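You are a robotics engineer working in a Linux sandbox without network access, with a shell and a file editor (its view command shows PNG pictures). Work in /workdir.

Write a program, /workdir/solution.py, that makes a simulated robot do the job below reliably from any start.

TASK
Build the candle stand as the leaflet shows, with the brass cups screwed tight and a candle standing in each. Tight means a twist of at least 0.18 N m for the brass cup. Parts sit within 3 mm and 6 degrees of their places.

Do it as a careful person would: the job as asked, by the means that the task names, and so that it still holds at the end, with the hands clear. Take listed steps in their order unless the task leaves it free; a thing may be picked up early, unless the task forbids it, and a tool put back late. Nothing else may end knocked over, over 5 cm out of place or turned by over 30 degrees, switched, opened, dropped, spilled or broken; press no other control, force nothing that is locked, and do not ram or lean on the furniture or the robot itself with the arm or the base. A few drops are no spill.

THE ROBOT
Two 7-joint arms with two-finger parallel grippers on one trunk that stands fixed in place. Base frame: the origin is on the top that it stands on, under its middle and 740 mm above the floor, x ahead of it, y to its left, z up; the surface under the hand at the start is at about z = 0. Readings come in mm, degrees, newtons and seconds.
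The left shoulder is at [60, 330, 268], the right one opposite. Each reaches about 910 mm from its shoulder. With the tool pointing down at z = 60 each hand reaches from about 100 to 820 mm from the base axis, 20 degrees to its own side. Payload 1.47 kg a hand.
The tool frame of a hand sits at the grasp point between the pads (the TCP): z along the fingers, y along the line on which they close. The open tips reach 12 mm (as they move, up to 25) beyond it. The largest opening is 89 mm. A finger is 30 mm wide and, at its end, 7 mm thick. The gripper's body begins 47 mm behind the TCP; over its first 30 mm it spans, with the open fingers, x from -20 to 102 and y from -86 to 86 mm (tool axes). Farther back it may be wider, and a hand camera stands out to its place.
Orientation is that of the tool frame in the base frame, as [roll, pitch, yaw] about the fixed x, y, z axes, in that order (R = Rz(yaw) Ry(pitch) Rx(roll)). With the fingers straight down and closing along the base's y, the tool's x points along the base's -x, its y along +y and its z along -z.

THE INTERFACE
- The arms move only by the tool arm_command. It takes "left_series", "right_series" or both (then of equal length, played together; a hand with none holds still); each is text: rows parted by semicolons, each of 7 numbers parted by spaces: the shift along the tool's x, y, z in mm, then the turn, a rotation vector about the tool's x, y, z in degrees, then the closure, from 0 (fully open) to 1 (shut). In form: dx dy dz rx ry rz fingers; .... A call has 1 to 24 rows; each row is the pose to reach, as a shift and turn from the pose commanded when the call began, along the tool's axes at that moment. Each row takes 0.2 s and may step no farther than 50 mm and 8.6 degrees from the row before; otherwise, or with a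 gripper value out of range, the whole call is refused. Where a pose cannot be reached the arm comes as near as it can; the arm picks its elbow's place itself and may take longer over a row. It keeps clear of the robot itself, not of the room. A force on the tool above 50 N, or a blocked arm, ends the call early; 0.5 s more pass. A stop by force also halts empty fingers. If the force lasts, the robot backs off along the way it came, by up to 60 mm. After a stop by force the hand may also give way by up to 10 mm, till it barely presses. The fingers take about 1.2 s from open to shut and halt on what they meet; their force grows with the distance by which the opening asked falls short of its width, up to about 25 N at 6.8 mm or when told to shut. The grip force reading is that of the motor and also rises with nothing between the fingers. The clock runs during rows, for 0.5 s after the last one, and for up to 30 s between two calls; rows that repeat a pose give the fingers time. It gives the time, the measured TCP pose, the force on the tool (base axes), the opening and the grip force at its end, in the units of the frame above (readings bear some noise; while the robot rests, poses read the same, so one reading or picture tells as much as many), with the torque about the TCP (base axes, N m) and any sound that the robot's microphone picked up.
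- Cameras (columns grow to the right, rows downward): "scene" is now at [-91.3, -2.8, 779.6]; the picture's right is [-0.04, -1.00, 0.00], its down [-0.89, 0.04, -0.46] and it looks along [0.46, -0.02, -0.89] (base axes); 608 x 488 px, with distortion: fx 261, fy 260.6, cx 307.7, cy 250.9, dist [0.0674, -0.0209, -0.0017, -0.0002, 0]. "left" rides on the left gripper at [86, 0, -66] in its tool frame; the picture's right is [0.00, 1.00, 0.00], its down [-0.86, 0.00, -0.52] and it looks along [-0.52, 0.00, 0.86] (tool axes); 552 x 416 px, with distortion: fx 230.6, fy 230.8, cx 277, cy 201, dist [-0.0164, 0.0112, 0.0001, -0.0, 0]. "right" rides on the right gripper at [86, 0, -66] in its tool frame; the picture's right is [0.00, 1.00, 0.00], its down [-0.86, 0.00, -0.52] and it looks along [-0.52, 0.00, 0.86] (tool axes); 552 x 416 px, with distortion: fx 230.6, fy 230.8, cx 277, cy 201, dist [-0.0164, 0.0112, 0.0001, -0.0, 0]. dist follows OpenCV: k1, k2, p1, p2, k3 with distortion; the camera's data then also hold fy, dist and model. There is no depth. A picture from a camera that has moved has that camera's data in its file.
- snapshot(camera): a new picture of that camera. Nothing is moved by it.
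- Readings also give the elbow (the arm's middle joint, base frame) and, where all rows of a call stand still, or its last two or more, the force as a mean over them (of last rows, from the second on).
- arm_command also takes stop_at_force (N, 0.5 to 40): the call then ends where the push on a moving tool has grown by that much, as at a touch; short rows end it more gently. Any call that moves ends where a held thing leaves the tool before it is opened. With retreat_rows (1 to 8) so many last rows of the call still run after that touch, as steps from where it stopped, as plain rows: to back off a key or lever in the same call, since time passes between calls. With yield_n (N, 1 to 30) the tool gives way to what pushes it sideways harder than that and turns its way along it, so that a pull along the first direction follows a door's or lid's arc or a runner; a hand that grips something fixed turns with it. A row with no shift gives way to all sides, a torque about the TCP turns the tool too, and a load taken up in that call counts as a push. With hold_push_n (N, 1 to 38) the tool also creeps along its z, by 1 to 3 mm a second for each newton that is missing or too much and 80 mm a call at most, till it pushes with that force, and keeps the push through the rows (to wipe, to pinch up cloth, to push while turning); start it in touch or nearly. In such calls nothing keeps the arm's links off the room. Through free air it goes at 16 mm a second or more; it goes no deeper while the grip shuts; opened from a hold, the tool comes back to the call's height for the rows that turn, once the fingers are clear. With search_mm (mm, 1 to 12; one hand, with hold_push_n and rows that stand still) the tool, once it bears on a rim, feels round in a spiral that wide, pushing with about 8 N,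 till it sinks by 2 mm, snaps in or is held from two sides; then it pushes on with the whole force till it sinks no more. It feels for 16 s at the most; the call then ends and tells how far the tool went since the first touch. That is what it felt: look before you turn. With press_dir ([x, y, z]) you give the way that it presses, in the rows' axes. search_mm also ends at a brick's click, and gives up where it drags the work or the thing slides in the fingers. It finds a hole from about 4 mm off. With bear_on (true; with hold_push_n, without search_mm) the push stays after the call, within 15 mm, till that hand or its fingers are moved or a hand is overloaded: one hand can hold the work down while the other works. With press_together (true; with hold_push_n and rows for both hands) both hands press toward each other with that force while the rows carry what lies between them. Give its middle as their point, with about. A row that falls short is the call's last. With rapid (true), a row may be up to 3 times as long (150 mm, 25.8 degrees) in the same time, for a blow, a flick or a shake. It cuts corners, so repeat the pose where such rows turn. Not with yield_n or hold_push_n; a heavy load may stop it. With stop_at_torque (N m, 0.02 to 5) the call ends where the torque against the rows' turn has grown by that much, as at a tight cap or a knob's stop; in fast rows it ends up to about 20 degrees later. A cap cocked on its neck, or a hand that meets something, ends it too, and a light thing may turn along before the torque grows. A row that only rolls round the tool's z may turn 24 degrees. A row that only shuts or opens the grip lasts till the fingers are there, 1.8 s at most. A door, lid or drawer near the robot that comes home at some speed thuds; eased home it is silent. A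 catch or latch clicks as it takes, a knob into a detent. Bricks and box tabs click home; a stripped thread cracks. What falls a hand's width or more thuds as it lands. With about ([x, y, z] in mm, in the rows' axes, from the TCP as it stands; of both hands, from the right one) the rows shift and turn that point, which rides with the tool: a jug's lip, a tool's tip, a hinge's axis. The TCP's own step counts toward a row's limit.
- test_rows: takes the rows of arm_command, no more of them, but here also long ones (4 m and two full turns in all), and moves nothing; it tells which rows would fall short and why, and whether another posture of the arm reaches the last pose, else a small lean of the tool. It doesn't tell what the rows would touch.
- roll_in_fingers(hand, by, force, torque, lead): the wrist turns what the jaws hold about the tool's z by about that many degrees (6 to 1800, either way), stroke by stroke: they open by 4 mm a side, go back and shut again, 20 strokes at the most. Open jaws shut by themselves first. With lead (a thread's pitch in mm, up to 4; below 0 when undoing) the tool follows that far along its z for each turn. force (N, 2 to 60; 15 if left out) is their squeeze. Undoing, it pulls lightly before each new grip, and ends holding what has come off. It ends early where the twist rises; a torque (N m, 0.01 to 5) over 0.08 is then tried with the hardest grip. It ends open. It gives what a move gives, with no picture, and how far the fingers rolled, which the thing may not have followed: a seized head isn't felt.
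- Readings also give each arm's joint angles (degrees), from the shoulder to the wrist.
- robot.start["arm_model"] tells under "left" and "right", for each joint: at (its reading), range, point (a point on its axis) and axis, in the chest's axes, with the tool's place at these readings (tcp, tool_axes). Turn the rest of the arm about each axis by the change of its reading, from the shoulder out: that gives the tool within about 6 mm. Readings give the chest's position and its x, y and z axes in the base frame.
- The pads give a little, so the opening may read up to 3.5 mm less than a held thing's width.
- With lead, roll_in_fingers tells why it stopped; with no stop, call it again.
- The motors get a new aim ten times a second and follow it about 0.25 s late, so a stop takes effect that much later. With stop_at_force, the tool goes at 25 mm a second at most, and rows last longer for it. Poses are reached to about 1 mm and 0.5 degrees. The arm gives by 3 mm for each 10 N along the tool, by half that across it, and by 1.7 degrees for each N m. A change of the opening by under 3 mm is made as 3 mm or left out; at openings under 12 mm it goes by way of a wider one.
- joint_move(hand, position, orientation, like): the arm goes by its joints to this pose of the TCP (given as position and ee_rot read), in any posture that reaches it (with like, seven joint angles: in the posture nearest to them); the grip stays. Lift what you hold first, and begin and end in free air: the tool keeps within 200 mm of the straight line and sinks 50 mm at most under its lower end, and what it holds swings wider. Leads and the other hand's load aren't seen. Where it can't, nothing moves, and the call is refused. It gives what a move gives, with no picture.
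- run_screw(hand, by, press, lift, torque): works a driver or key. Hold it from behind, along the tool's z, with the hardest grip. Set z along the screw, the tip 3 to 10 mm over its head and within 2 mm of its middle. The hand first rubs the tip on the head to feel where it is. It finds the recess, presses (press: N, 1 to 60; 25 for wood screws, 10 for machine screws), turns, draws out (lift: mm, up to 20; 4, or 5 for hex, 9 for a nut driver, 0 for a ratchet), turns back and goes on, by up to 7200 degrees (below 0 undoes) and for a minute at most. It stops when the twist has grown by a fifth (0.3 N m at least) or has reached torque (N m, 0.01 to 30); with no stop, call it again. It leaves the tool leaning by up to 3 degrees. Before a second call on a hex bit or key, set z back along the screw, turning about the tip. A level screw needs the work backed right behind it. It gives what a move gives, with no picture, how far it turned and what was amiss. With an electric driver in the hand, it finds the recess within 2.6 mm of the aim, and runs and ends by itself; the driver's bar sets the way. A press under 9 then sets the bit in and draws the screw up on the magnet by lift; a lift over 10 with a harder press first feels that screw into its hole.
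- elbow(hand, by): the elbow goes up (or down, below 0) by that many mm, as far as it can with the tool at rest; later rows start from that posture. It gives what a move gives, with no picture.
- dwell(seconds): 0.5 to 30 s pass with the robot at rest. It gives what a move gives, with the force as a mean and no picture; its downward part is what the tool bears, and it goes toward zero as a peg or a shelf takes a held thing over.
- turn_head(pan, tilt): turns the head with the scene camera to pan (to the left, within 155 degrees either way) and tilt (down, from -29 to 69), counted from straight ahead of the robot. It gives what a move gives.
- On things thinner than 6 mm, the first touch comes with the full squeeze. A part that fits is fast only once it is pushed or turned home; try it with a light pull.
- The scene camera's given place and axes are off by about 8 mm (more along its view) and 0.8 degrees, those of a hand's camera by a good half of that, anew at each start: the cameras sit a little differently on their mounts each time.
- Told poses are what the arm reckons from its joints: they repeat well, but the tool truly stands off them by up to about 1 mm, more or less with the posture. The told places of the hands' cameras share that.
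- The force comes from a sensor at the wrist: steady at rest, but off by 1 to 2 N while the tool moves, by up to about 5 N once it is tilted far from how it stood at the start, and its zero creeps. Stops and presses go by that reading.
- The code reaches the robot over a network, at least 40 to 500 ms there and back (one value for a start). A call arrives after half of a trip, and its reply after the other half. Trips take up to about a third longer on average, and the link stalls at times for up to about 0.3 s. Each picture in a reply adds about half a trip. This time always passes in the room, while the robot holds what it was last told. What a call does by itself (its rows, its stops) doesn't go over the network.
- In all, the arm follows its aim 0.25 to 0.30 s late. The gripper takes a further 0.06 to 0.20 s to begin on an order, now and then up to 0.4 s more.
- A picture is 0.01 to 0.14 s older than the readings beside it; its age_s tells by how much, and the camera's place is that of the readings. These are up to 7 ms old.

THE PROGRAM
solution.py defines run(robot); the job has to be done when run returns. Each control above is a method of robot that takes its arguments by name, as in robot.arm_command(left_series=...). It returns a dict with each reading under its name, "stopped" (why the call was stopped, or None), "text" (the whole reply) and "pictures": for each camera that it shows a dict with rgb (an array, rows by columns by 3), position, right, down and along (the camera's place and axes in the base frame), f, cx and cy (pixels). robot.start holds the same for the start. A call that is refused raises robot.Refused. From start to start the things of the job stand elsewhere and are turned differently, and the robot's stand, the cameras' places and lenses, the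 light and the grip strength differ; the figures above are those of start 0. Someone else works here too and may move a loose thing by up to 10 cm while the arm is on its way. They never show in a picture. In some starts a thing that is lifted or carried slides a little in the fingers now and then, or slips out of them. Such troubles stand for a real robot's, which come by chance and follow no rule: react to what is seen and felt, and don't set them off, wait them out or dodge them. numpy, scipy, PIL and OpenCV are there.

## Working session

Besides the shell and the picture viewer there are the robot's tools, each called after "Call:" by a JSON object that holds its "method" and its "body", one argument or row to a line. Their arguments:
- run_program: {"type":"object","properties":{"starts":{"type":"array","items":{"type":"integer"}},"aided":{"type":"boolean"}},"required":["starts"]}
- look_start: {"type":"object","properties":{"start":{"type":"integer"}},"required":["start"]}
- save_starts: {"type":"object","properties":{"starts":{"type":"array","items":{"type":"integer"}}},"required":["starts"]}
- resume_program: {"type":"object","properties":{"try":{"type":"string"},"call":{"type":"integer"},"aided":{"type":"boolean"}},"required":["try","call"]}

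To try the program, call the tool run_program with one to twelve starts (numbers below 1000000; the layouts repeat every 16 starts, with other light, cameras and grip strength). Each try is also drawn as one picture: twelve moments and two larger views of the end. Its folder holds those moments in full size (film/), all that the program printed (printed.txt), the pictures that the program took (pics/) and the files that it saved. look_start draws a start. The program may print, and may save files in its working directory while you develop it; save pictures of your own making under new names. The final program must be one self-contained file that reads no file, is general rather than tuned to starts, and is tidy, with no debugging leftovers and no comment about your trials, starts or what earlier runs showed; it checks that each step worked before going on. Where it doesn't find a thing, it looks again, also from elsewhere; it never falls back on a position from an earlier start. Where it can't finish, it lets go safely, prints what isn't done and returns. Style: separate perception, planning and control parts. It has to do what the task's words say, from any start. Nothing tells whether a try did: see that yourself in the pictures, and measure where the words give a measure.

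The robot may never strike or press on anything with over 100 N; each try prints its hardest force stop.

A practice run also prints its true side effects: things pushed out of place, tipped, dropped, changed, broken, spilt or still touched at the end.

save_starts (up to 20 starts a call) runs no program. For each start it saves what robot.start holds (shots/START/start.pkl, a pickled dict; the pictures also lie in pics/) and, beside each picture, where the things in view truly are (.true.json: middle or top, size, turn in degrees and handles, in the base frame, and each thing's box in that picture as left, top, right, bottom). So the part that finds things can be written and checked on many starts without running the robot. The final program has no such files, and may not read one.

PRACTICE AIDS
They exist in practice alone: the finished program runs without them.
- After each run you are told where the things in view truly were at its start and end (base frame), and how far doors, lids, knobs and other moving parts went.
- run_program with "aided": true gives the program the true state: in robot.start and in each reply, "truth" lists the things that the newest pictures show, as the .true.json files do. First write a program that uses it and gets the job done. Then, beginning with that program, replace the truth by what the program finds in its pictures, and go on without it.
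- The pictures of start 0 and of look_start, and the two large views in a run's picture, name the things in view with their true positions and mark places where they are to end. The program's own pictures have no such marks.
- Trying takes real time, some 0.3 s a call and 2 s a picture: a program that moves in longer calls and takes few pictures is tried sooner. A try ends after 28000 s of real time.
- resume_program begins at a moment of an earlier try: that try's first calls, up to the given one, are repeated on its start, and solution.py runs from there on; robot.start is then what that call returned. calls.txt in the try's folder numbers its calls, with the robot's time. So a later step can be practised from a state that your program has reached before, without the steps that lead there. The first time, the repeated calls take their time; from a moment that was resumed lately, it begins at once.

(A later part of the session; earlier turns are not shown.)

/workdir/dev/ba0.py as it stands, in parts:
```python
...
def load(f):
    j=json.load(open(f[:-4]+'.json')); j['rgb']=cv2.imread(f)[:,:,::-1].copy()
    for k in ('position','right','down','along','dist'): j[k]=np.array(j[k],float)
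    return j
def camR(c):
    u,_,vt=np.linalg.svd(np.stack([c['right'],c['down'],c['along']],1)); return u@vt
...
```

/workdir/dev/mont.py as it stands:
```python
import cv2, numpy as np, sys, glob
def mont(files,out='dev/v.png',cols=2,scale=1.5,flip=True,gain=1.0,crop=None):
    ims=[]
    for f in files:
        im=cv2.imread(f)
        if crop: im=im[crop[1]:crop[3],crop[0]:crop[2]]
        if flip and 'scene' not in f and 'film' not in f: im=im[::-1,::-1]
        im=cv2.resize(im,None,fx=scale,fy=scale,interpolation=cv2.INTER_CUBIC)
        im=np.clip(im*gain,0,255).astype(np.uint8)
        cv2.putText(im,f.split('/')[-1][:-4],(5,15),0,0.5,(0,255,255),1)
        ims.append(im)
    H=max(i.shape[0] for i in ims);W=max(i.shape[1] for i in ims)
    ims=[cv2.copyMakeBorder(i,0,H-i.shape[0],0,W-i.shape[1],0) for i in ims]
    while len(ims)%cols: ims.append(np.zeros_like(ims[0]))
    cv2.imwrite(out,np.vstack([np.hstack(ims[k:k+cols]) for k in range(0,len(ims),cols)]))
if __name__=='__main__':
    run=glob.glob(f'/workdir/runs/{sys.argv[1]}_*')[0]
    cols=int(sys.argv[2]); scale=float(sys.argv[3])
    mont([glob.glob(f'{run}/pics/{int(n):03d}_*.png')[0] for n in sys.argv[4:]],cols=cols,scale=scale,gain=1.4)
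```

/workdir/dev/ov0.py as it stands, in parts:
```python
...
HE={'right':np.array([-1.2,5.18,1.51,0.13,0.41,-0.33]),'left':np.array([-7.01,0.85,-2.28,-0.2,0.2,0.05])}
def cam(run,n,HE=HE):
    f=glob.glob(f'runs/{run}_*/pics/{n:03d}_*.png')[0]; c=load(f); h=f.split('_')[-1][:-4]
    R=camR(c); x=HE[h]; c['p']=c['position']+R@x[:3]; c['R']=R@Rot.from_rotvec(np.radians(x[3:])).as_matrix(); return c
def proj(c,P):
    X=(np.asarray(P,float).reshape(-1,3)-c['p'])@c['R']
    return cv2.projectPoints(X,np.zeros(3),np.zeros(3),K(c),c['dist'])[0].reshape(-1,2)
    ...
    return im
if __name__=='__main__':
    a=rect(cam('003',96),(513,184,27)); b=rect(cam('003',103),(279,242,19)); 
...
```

View /workdir/dev/v.png

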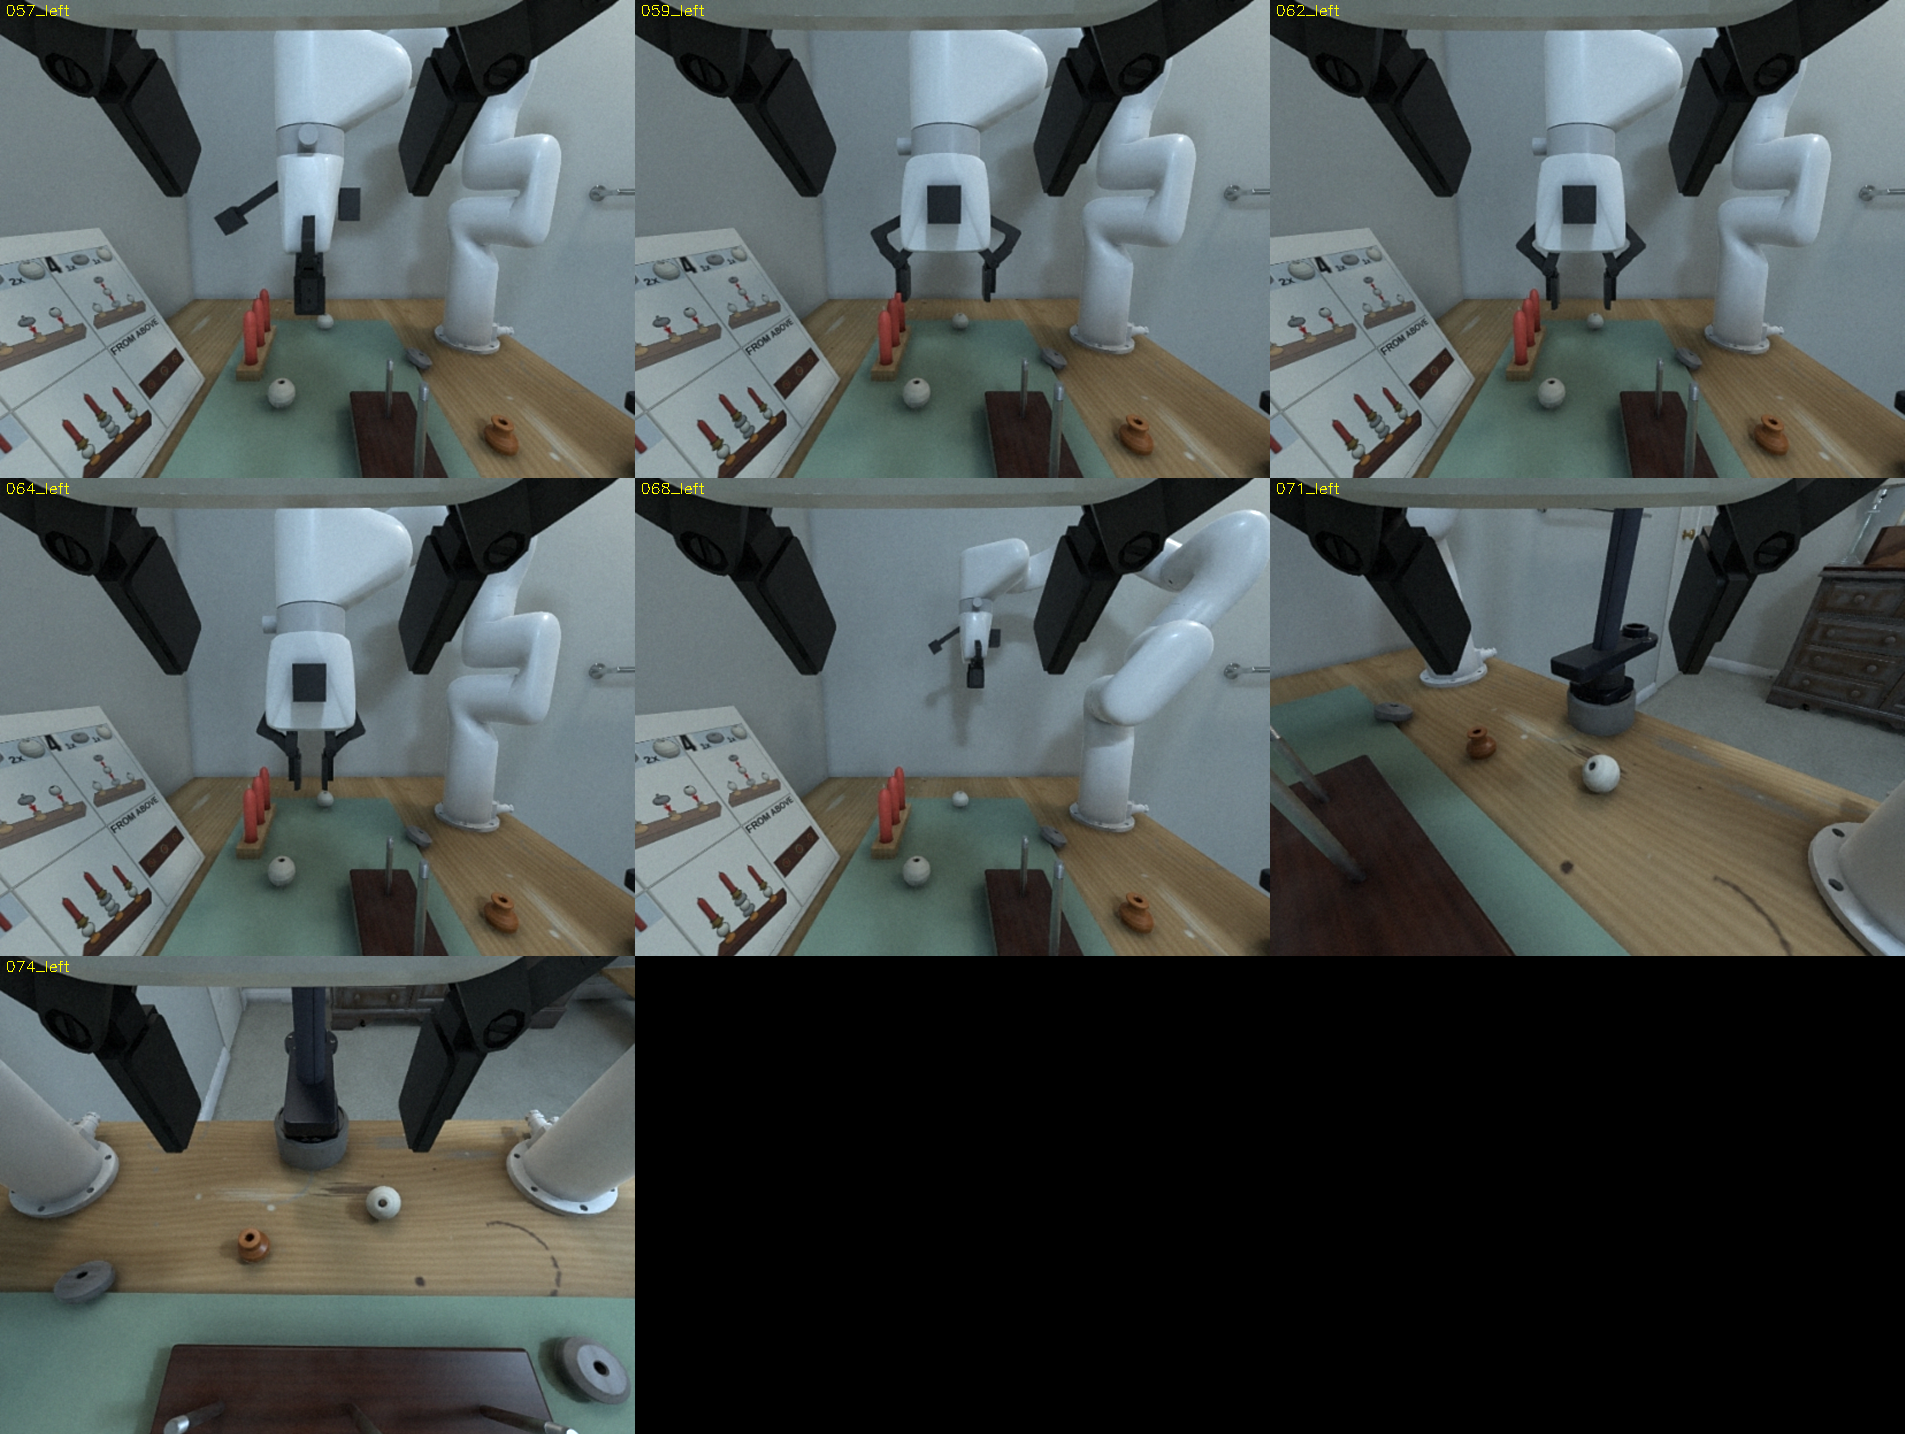

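View /workdir/dev/v2.png

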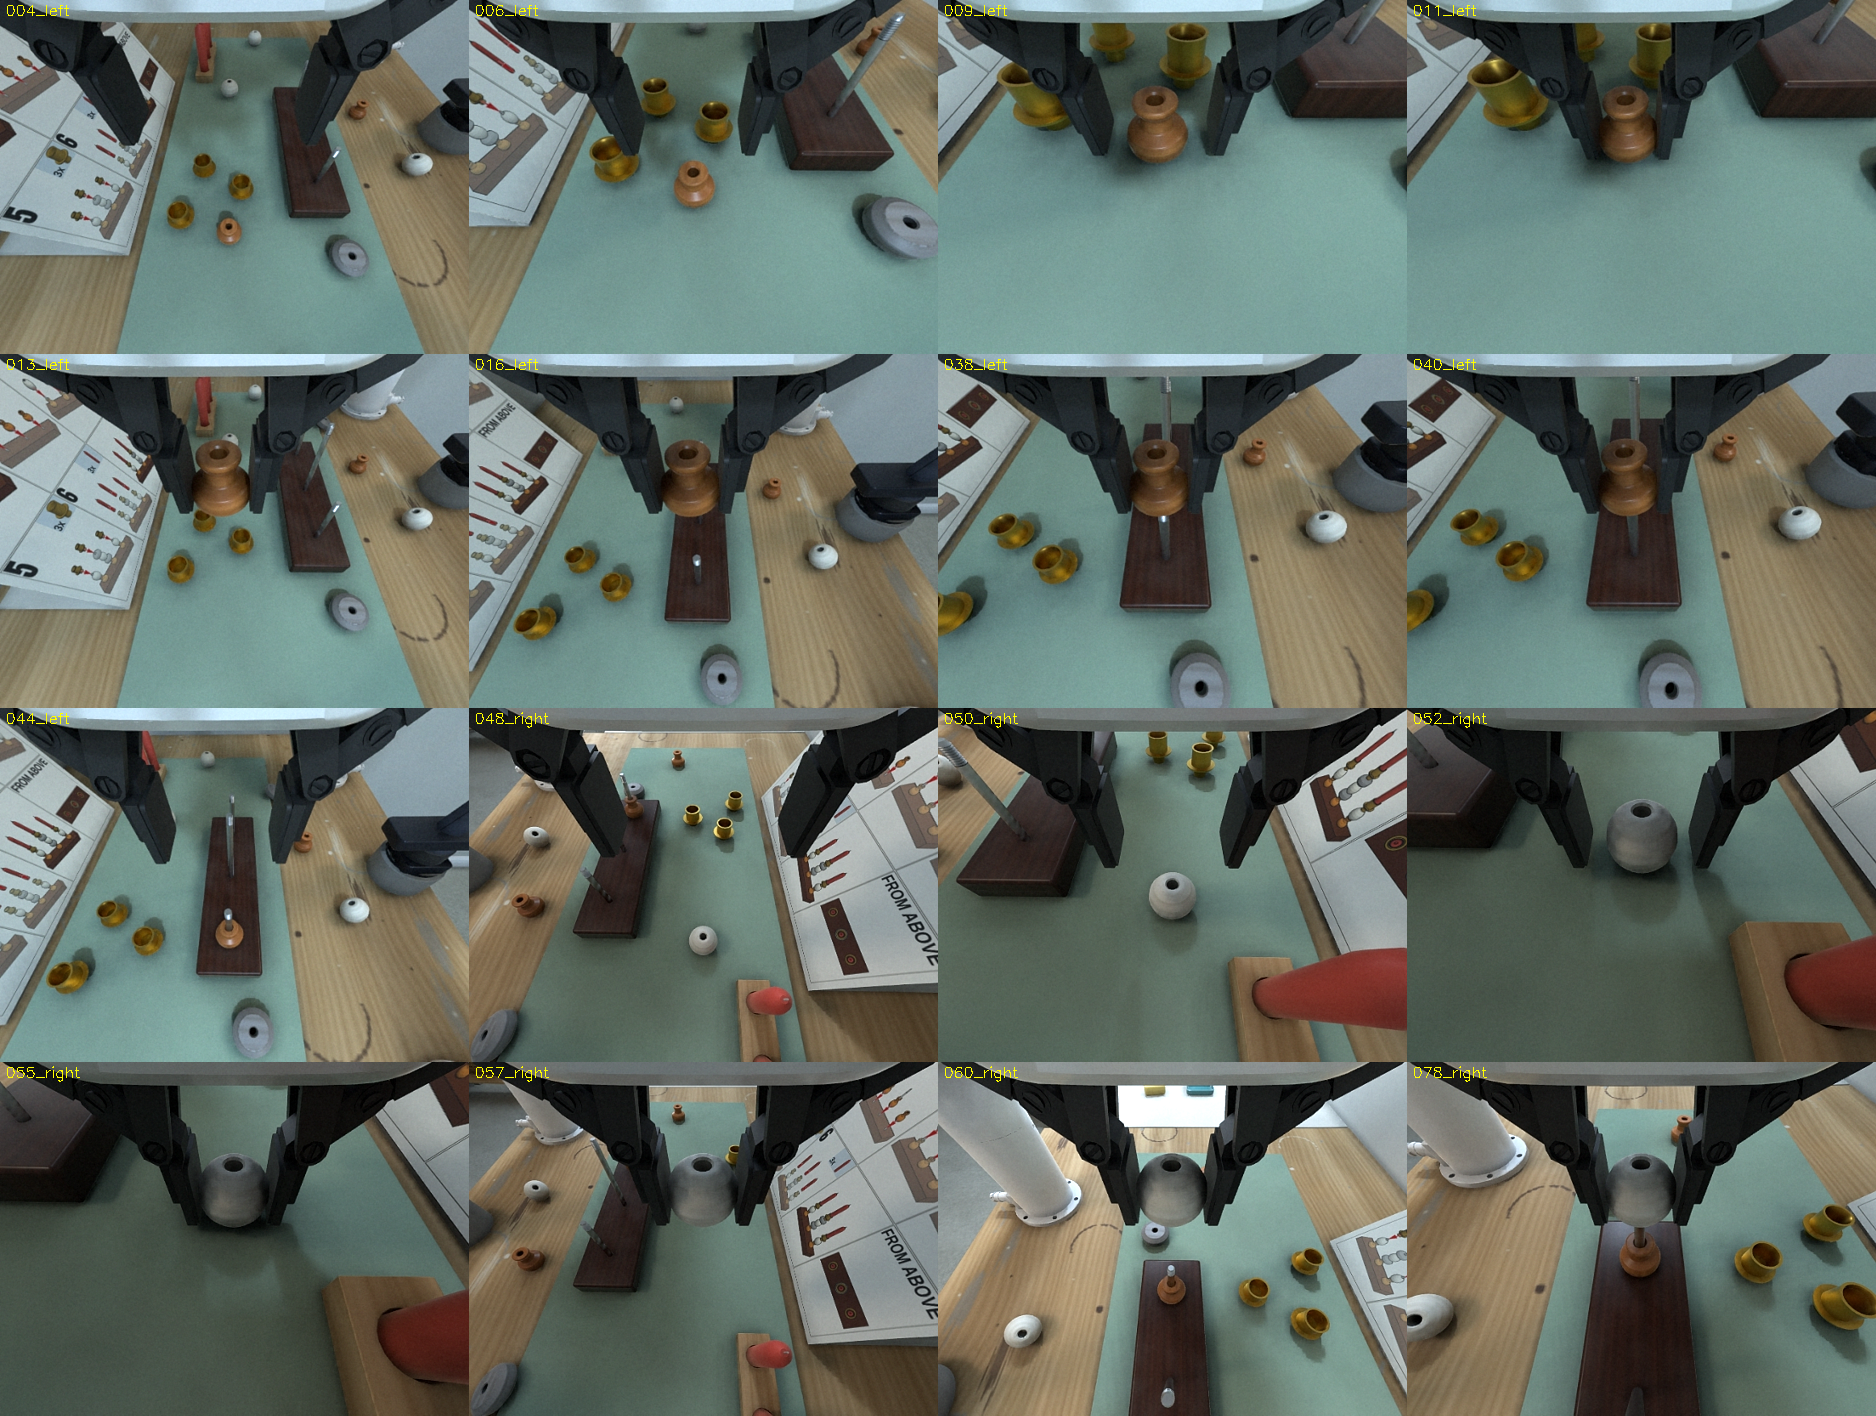

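```bash
cd /workdir; cat > dev/m1.py <<'E'
import sys; sys.path.insert(0,'dev')
from ov0 import *
def cam2(run,n):
    f=glob.glob(f'runs/{run}/pics/{n:03d}_*.png')[0]; c=load(f); h=f.split('_')[-1][:-4]
    R=camR(c); x=HE[h]; c['p']=c['position']+R@x[:3]; c['R']=R@Rot.from_rotvec(np.radians(x[3:])).as_matrix(); return c
def plane(c,o,ex,ey,ra,rb,s=3,gain=1.5,step=20):
    a=np.arange(ra[0]*s,ra[1]*s)/s; b=np.arange(rb[1]*s,rb[0]*s,-1)/s
    A,B=np.meshgrid(a,b); P=np.array(o,float)+A[...,None]*np.array(ex)+B[...,None]*np.array(ey)
    uv=proj(c,P).reshape(A.shape+(2,)).astype(np.float32)
    im=np.clip(cv2.remap(c['rgb'],uv[...,0],uv[...,1],cv2.INTER_CUBIC)[:,:,::-1]*gain,0,255).astype(np.uint8).copy()
    for k in range(ra[0]//step*step+step,ra[1],step):
        x=int((k-ra[0])*s); im[::4,x]=(0,255,255); cv2.putText(im,str(k),(x+2,12),0,0.4,(0,0,255))
    for z in range(rb[0]//step*step+step,rb[1],step):
        y=int((rb[1]-z)*s); im[y,::4]=(0,255,255); cv2.putText(im,str(z),(2,y-2),0,0.4,(0,0,255))
    return im
if __name__=='__main__':
    ims=[plane(cam2('006_start0',n),(400,-80,200),(-1,0,0),(0,0,1),(-110,110),(-40,240),s=3) for n in (57,59,62,64)]
    t=plane(cam2('006_start0',71),(0,0,0),(-1,0,0),(0,0,1),(-140,80),(-20,260),s=3,gain=2.5)
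    t2=plane(cam2('006_start0',74),(100,0,0),(0,1,0),(0,0,1),(-110,110),(-20,260),s=3,gain=2.5)
    cv2.imwrite('dev/v.png',np.vstack([np.hstack(ims[:3]),np.hstack([ims[3],t,t2])]))
E
python3 dev/m1.py
```

```text
(no output)
```

View /workdir/dev/v.png

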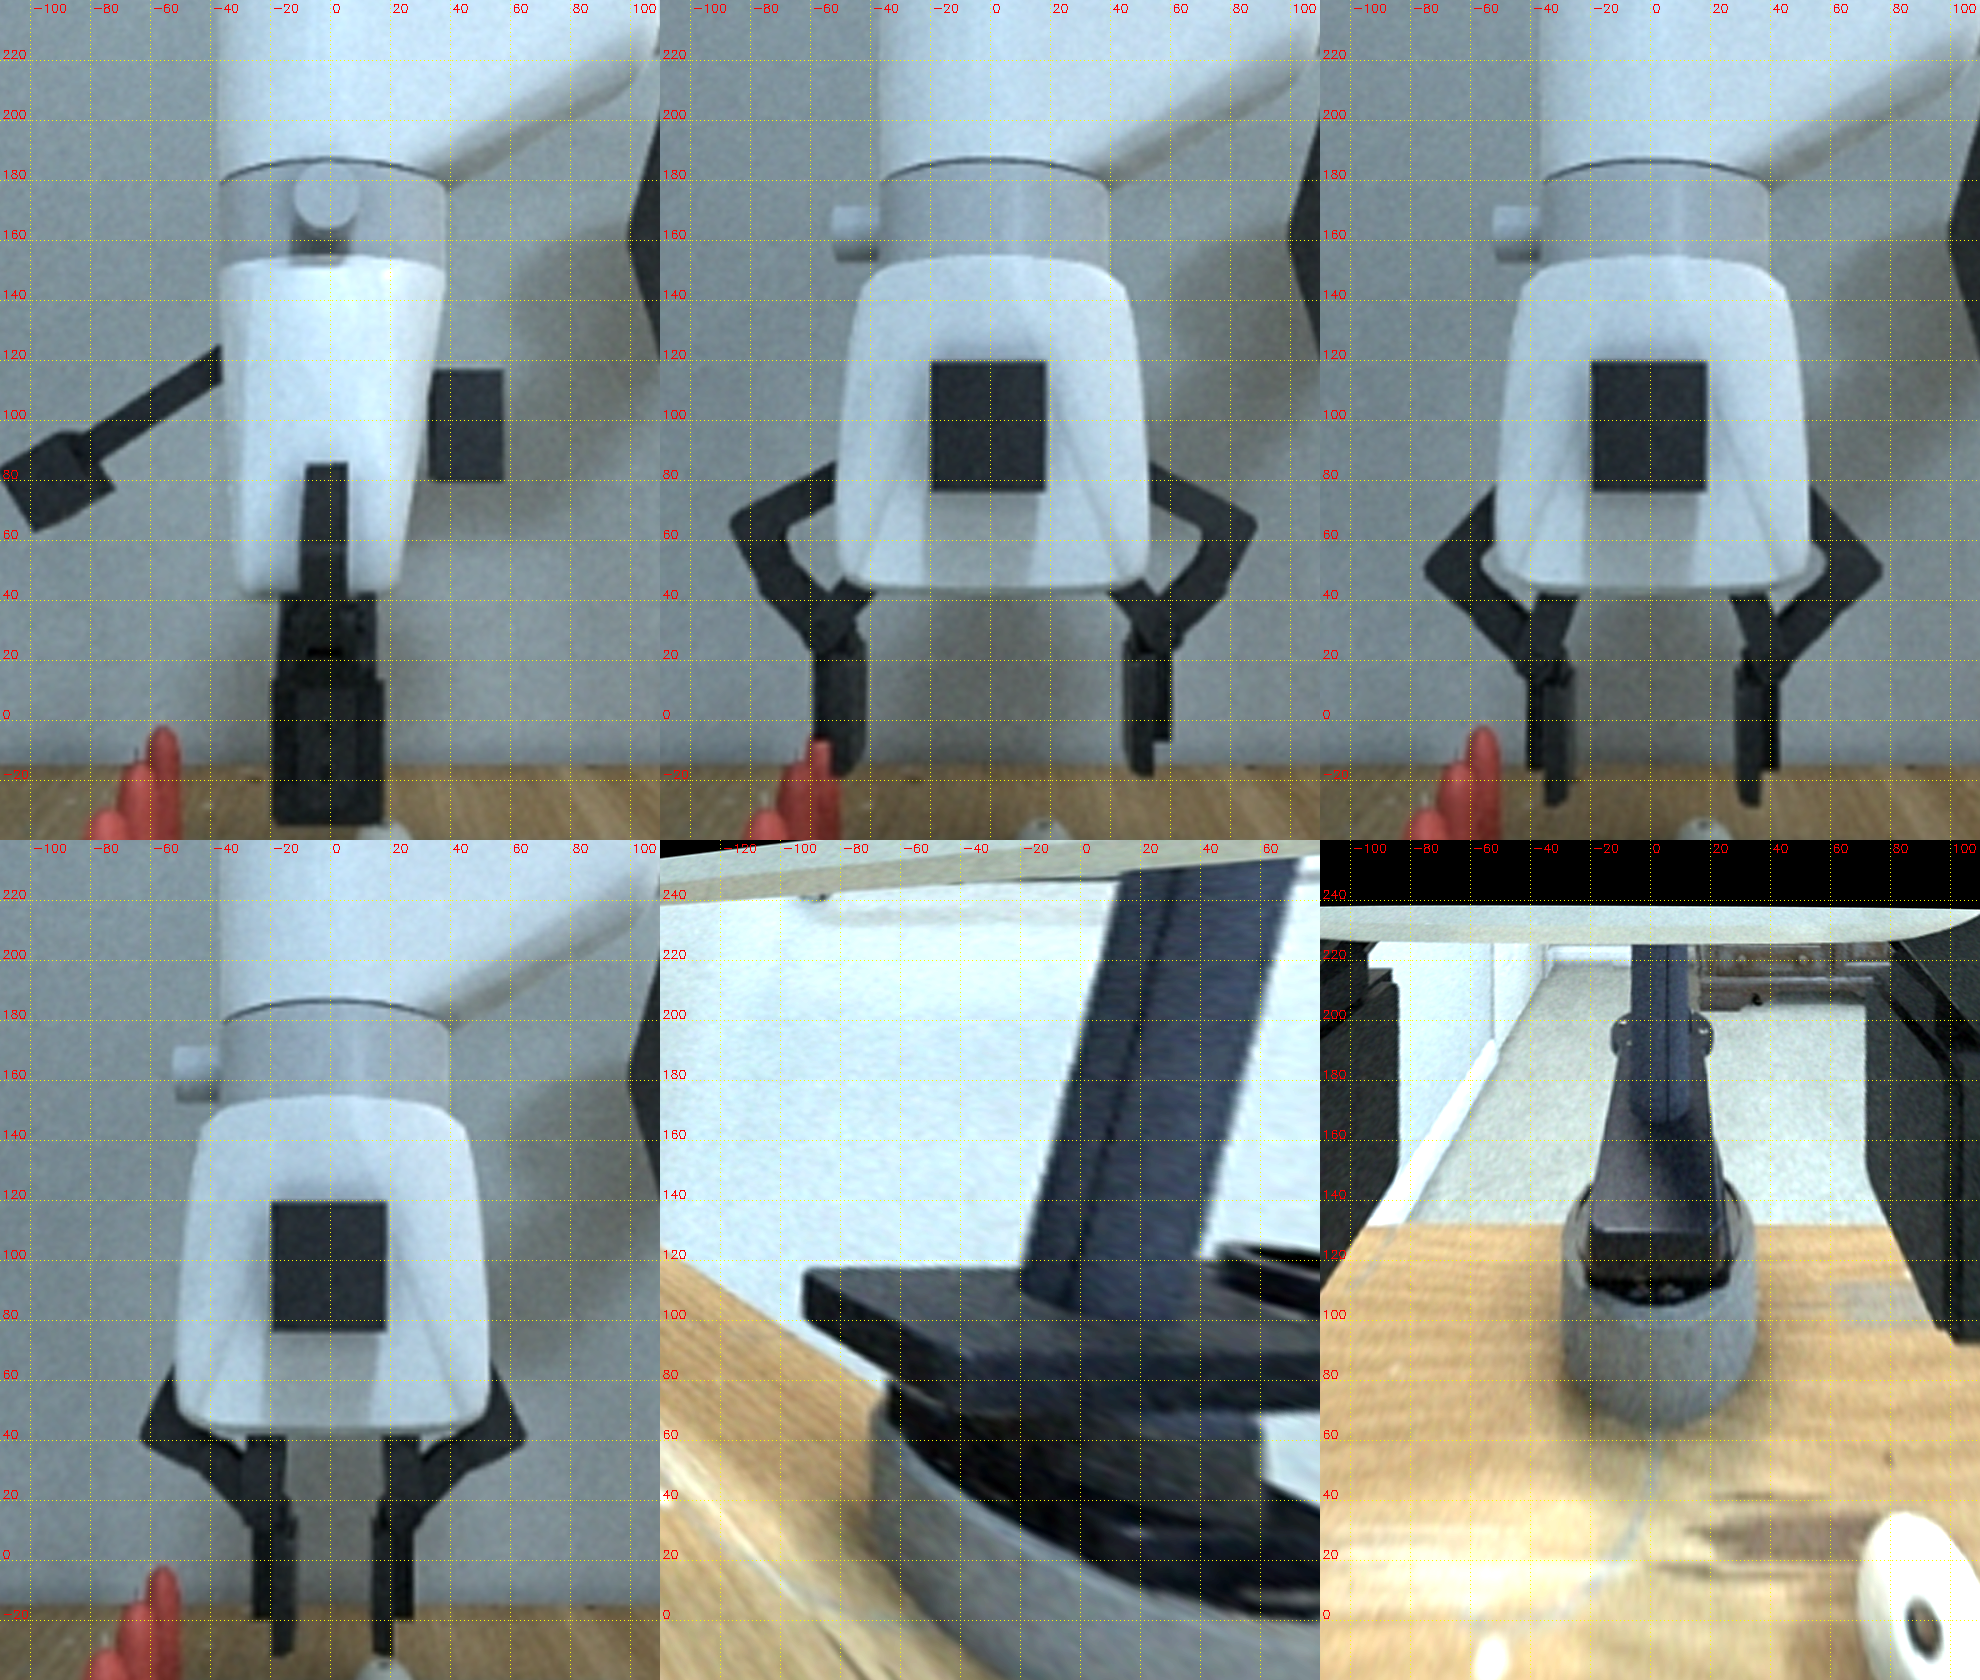

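```bash
cd /workdir; python3 - <<'E'
import sys; sys.path.insert(0,'dev')
from mont import *
g=lambda r,n: glob.glob(f'runs/{r}/pics/{n:03d}_*.png')[0]
def crop(f,c,h=55,s=5,gain=1.5):
    im=cv2.imread(f)[::-1,::-1]; im=cv2.copyMakeBorder(im,h,h,h,h,0)
    im=im[c[1]:c[1]+2*h,c[0]:c[0]+2*h]
    return np.clip(cv2.resize(im,None,fx=s,fy=s,interpolation=cv2.INTER_CUBIC)*gain,0,255).astype(np.uint8)
A=[crop(g('004_start0',9),(258,145),s=4),crop(g('004_start0',52),(277,150),s=4),crop(g('004_start0',94),(258,150),s=4),crop(g('004_start0',96),(258,150),s=4)]
B=[crop(g('004_start0',6),(265,215),s=4),crop(g('004_start0',50),(277,220),s=4),crop(g('004_start0',6),(500,265),s=4),crop(g('004_start0',9),(292,60),s=4)]
C=[crop(g('004_start0',n),(258,170),s=4) for n in (92,100,105,108)]
cv2.imwrite('dev/v.png',np.vstack([np.hstack(A),np.hstack(B),np.hstack(C)]))
E
```

```text
(no output)
```

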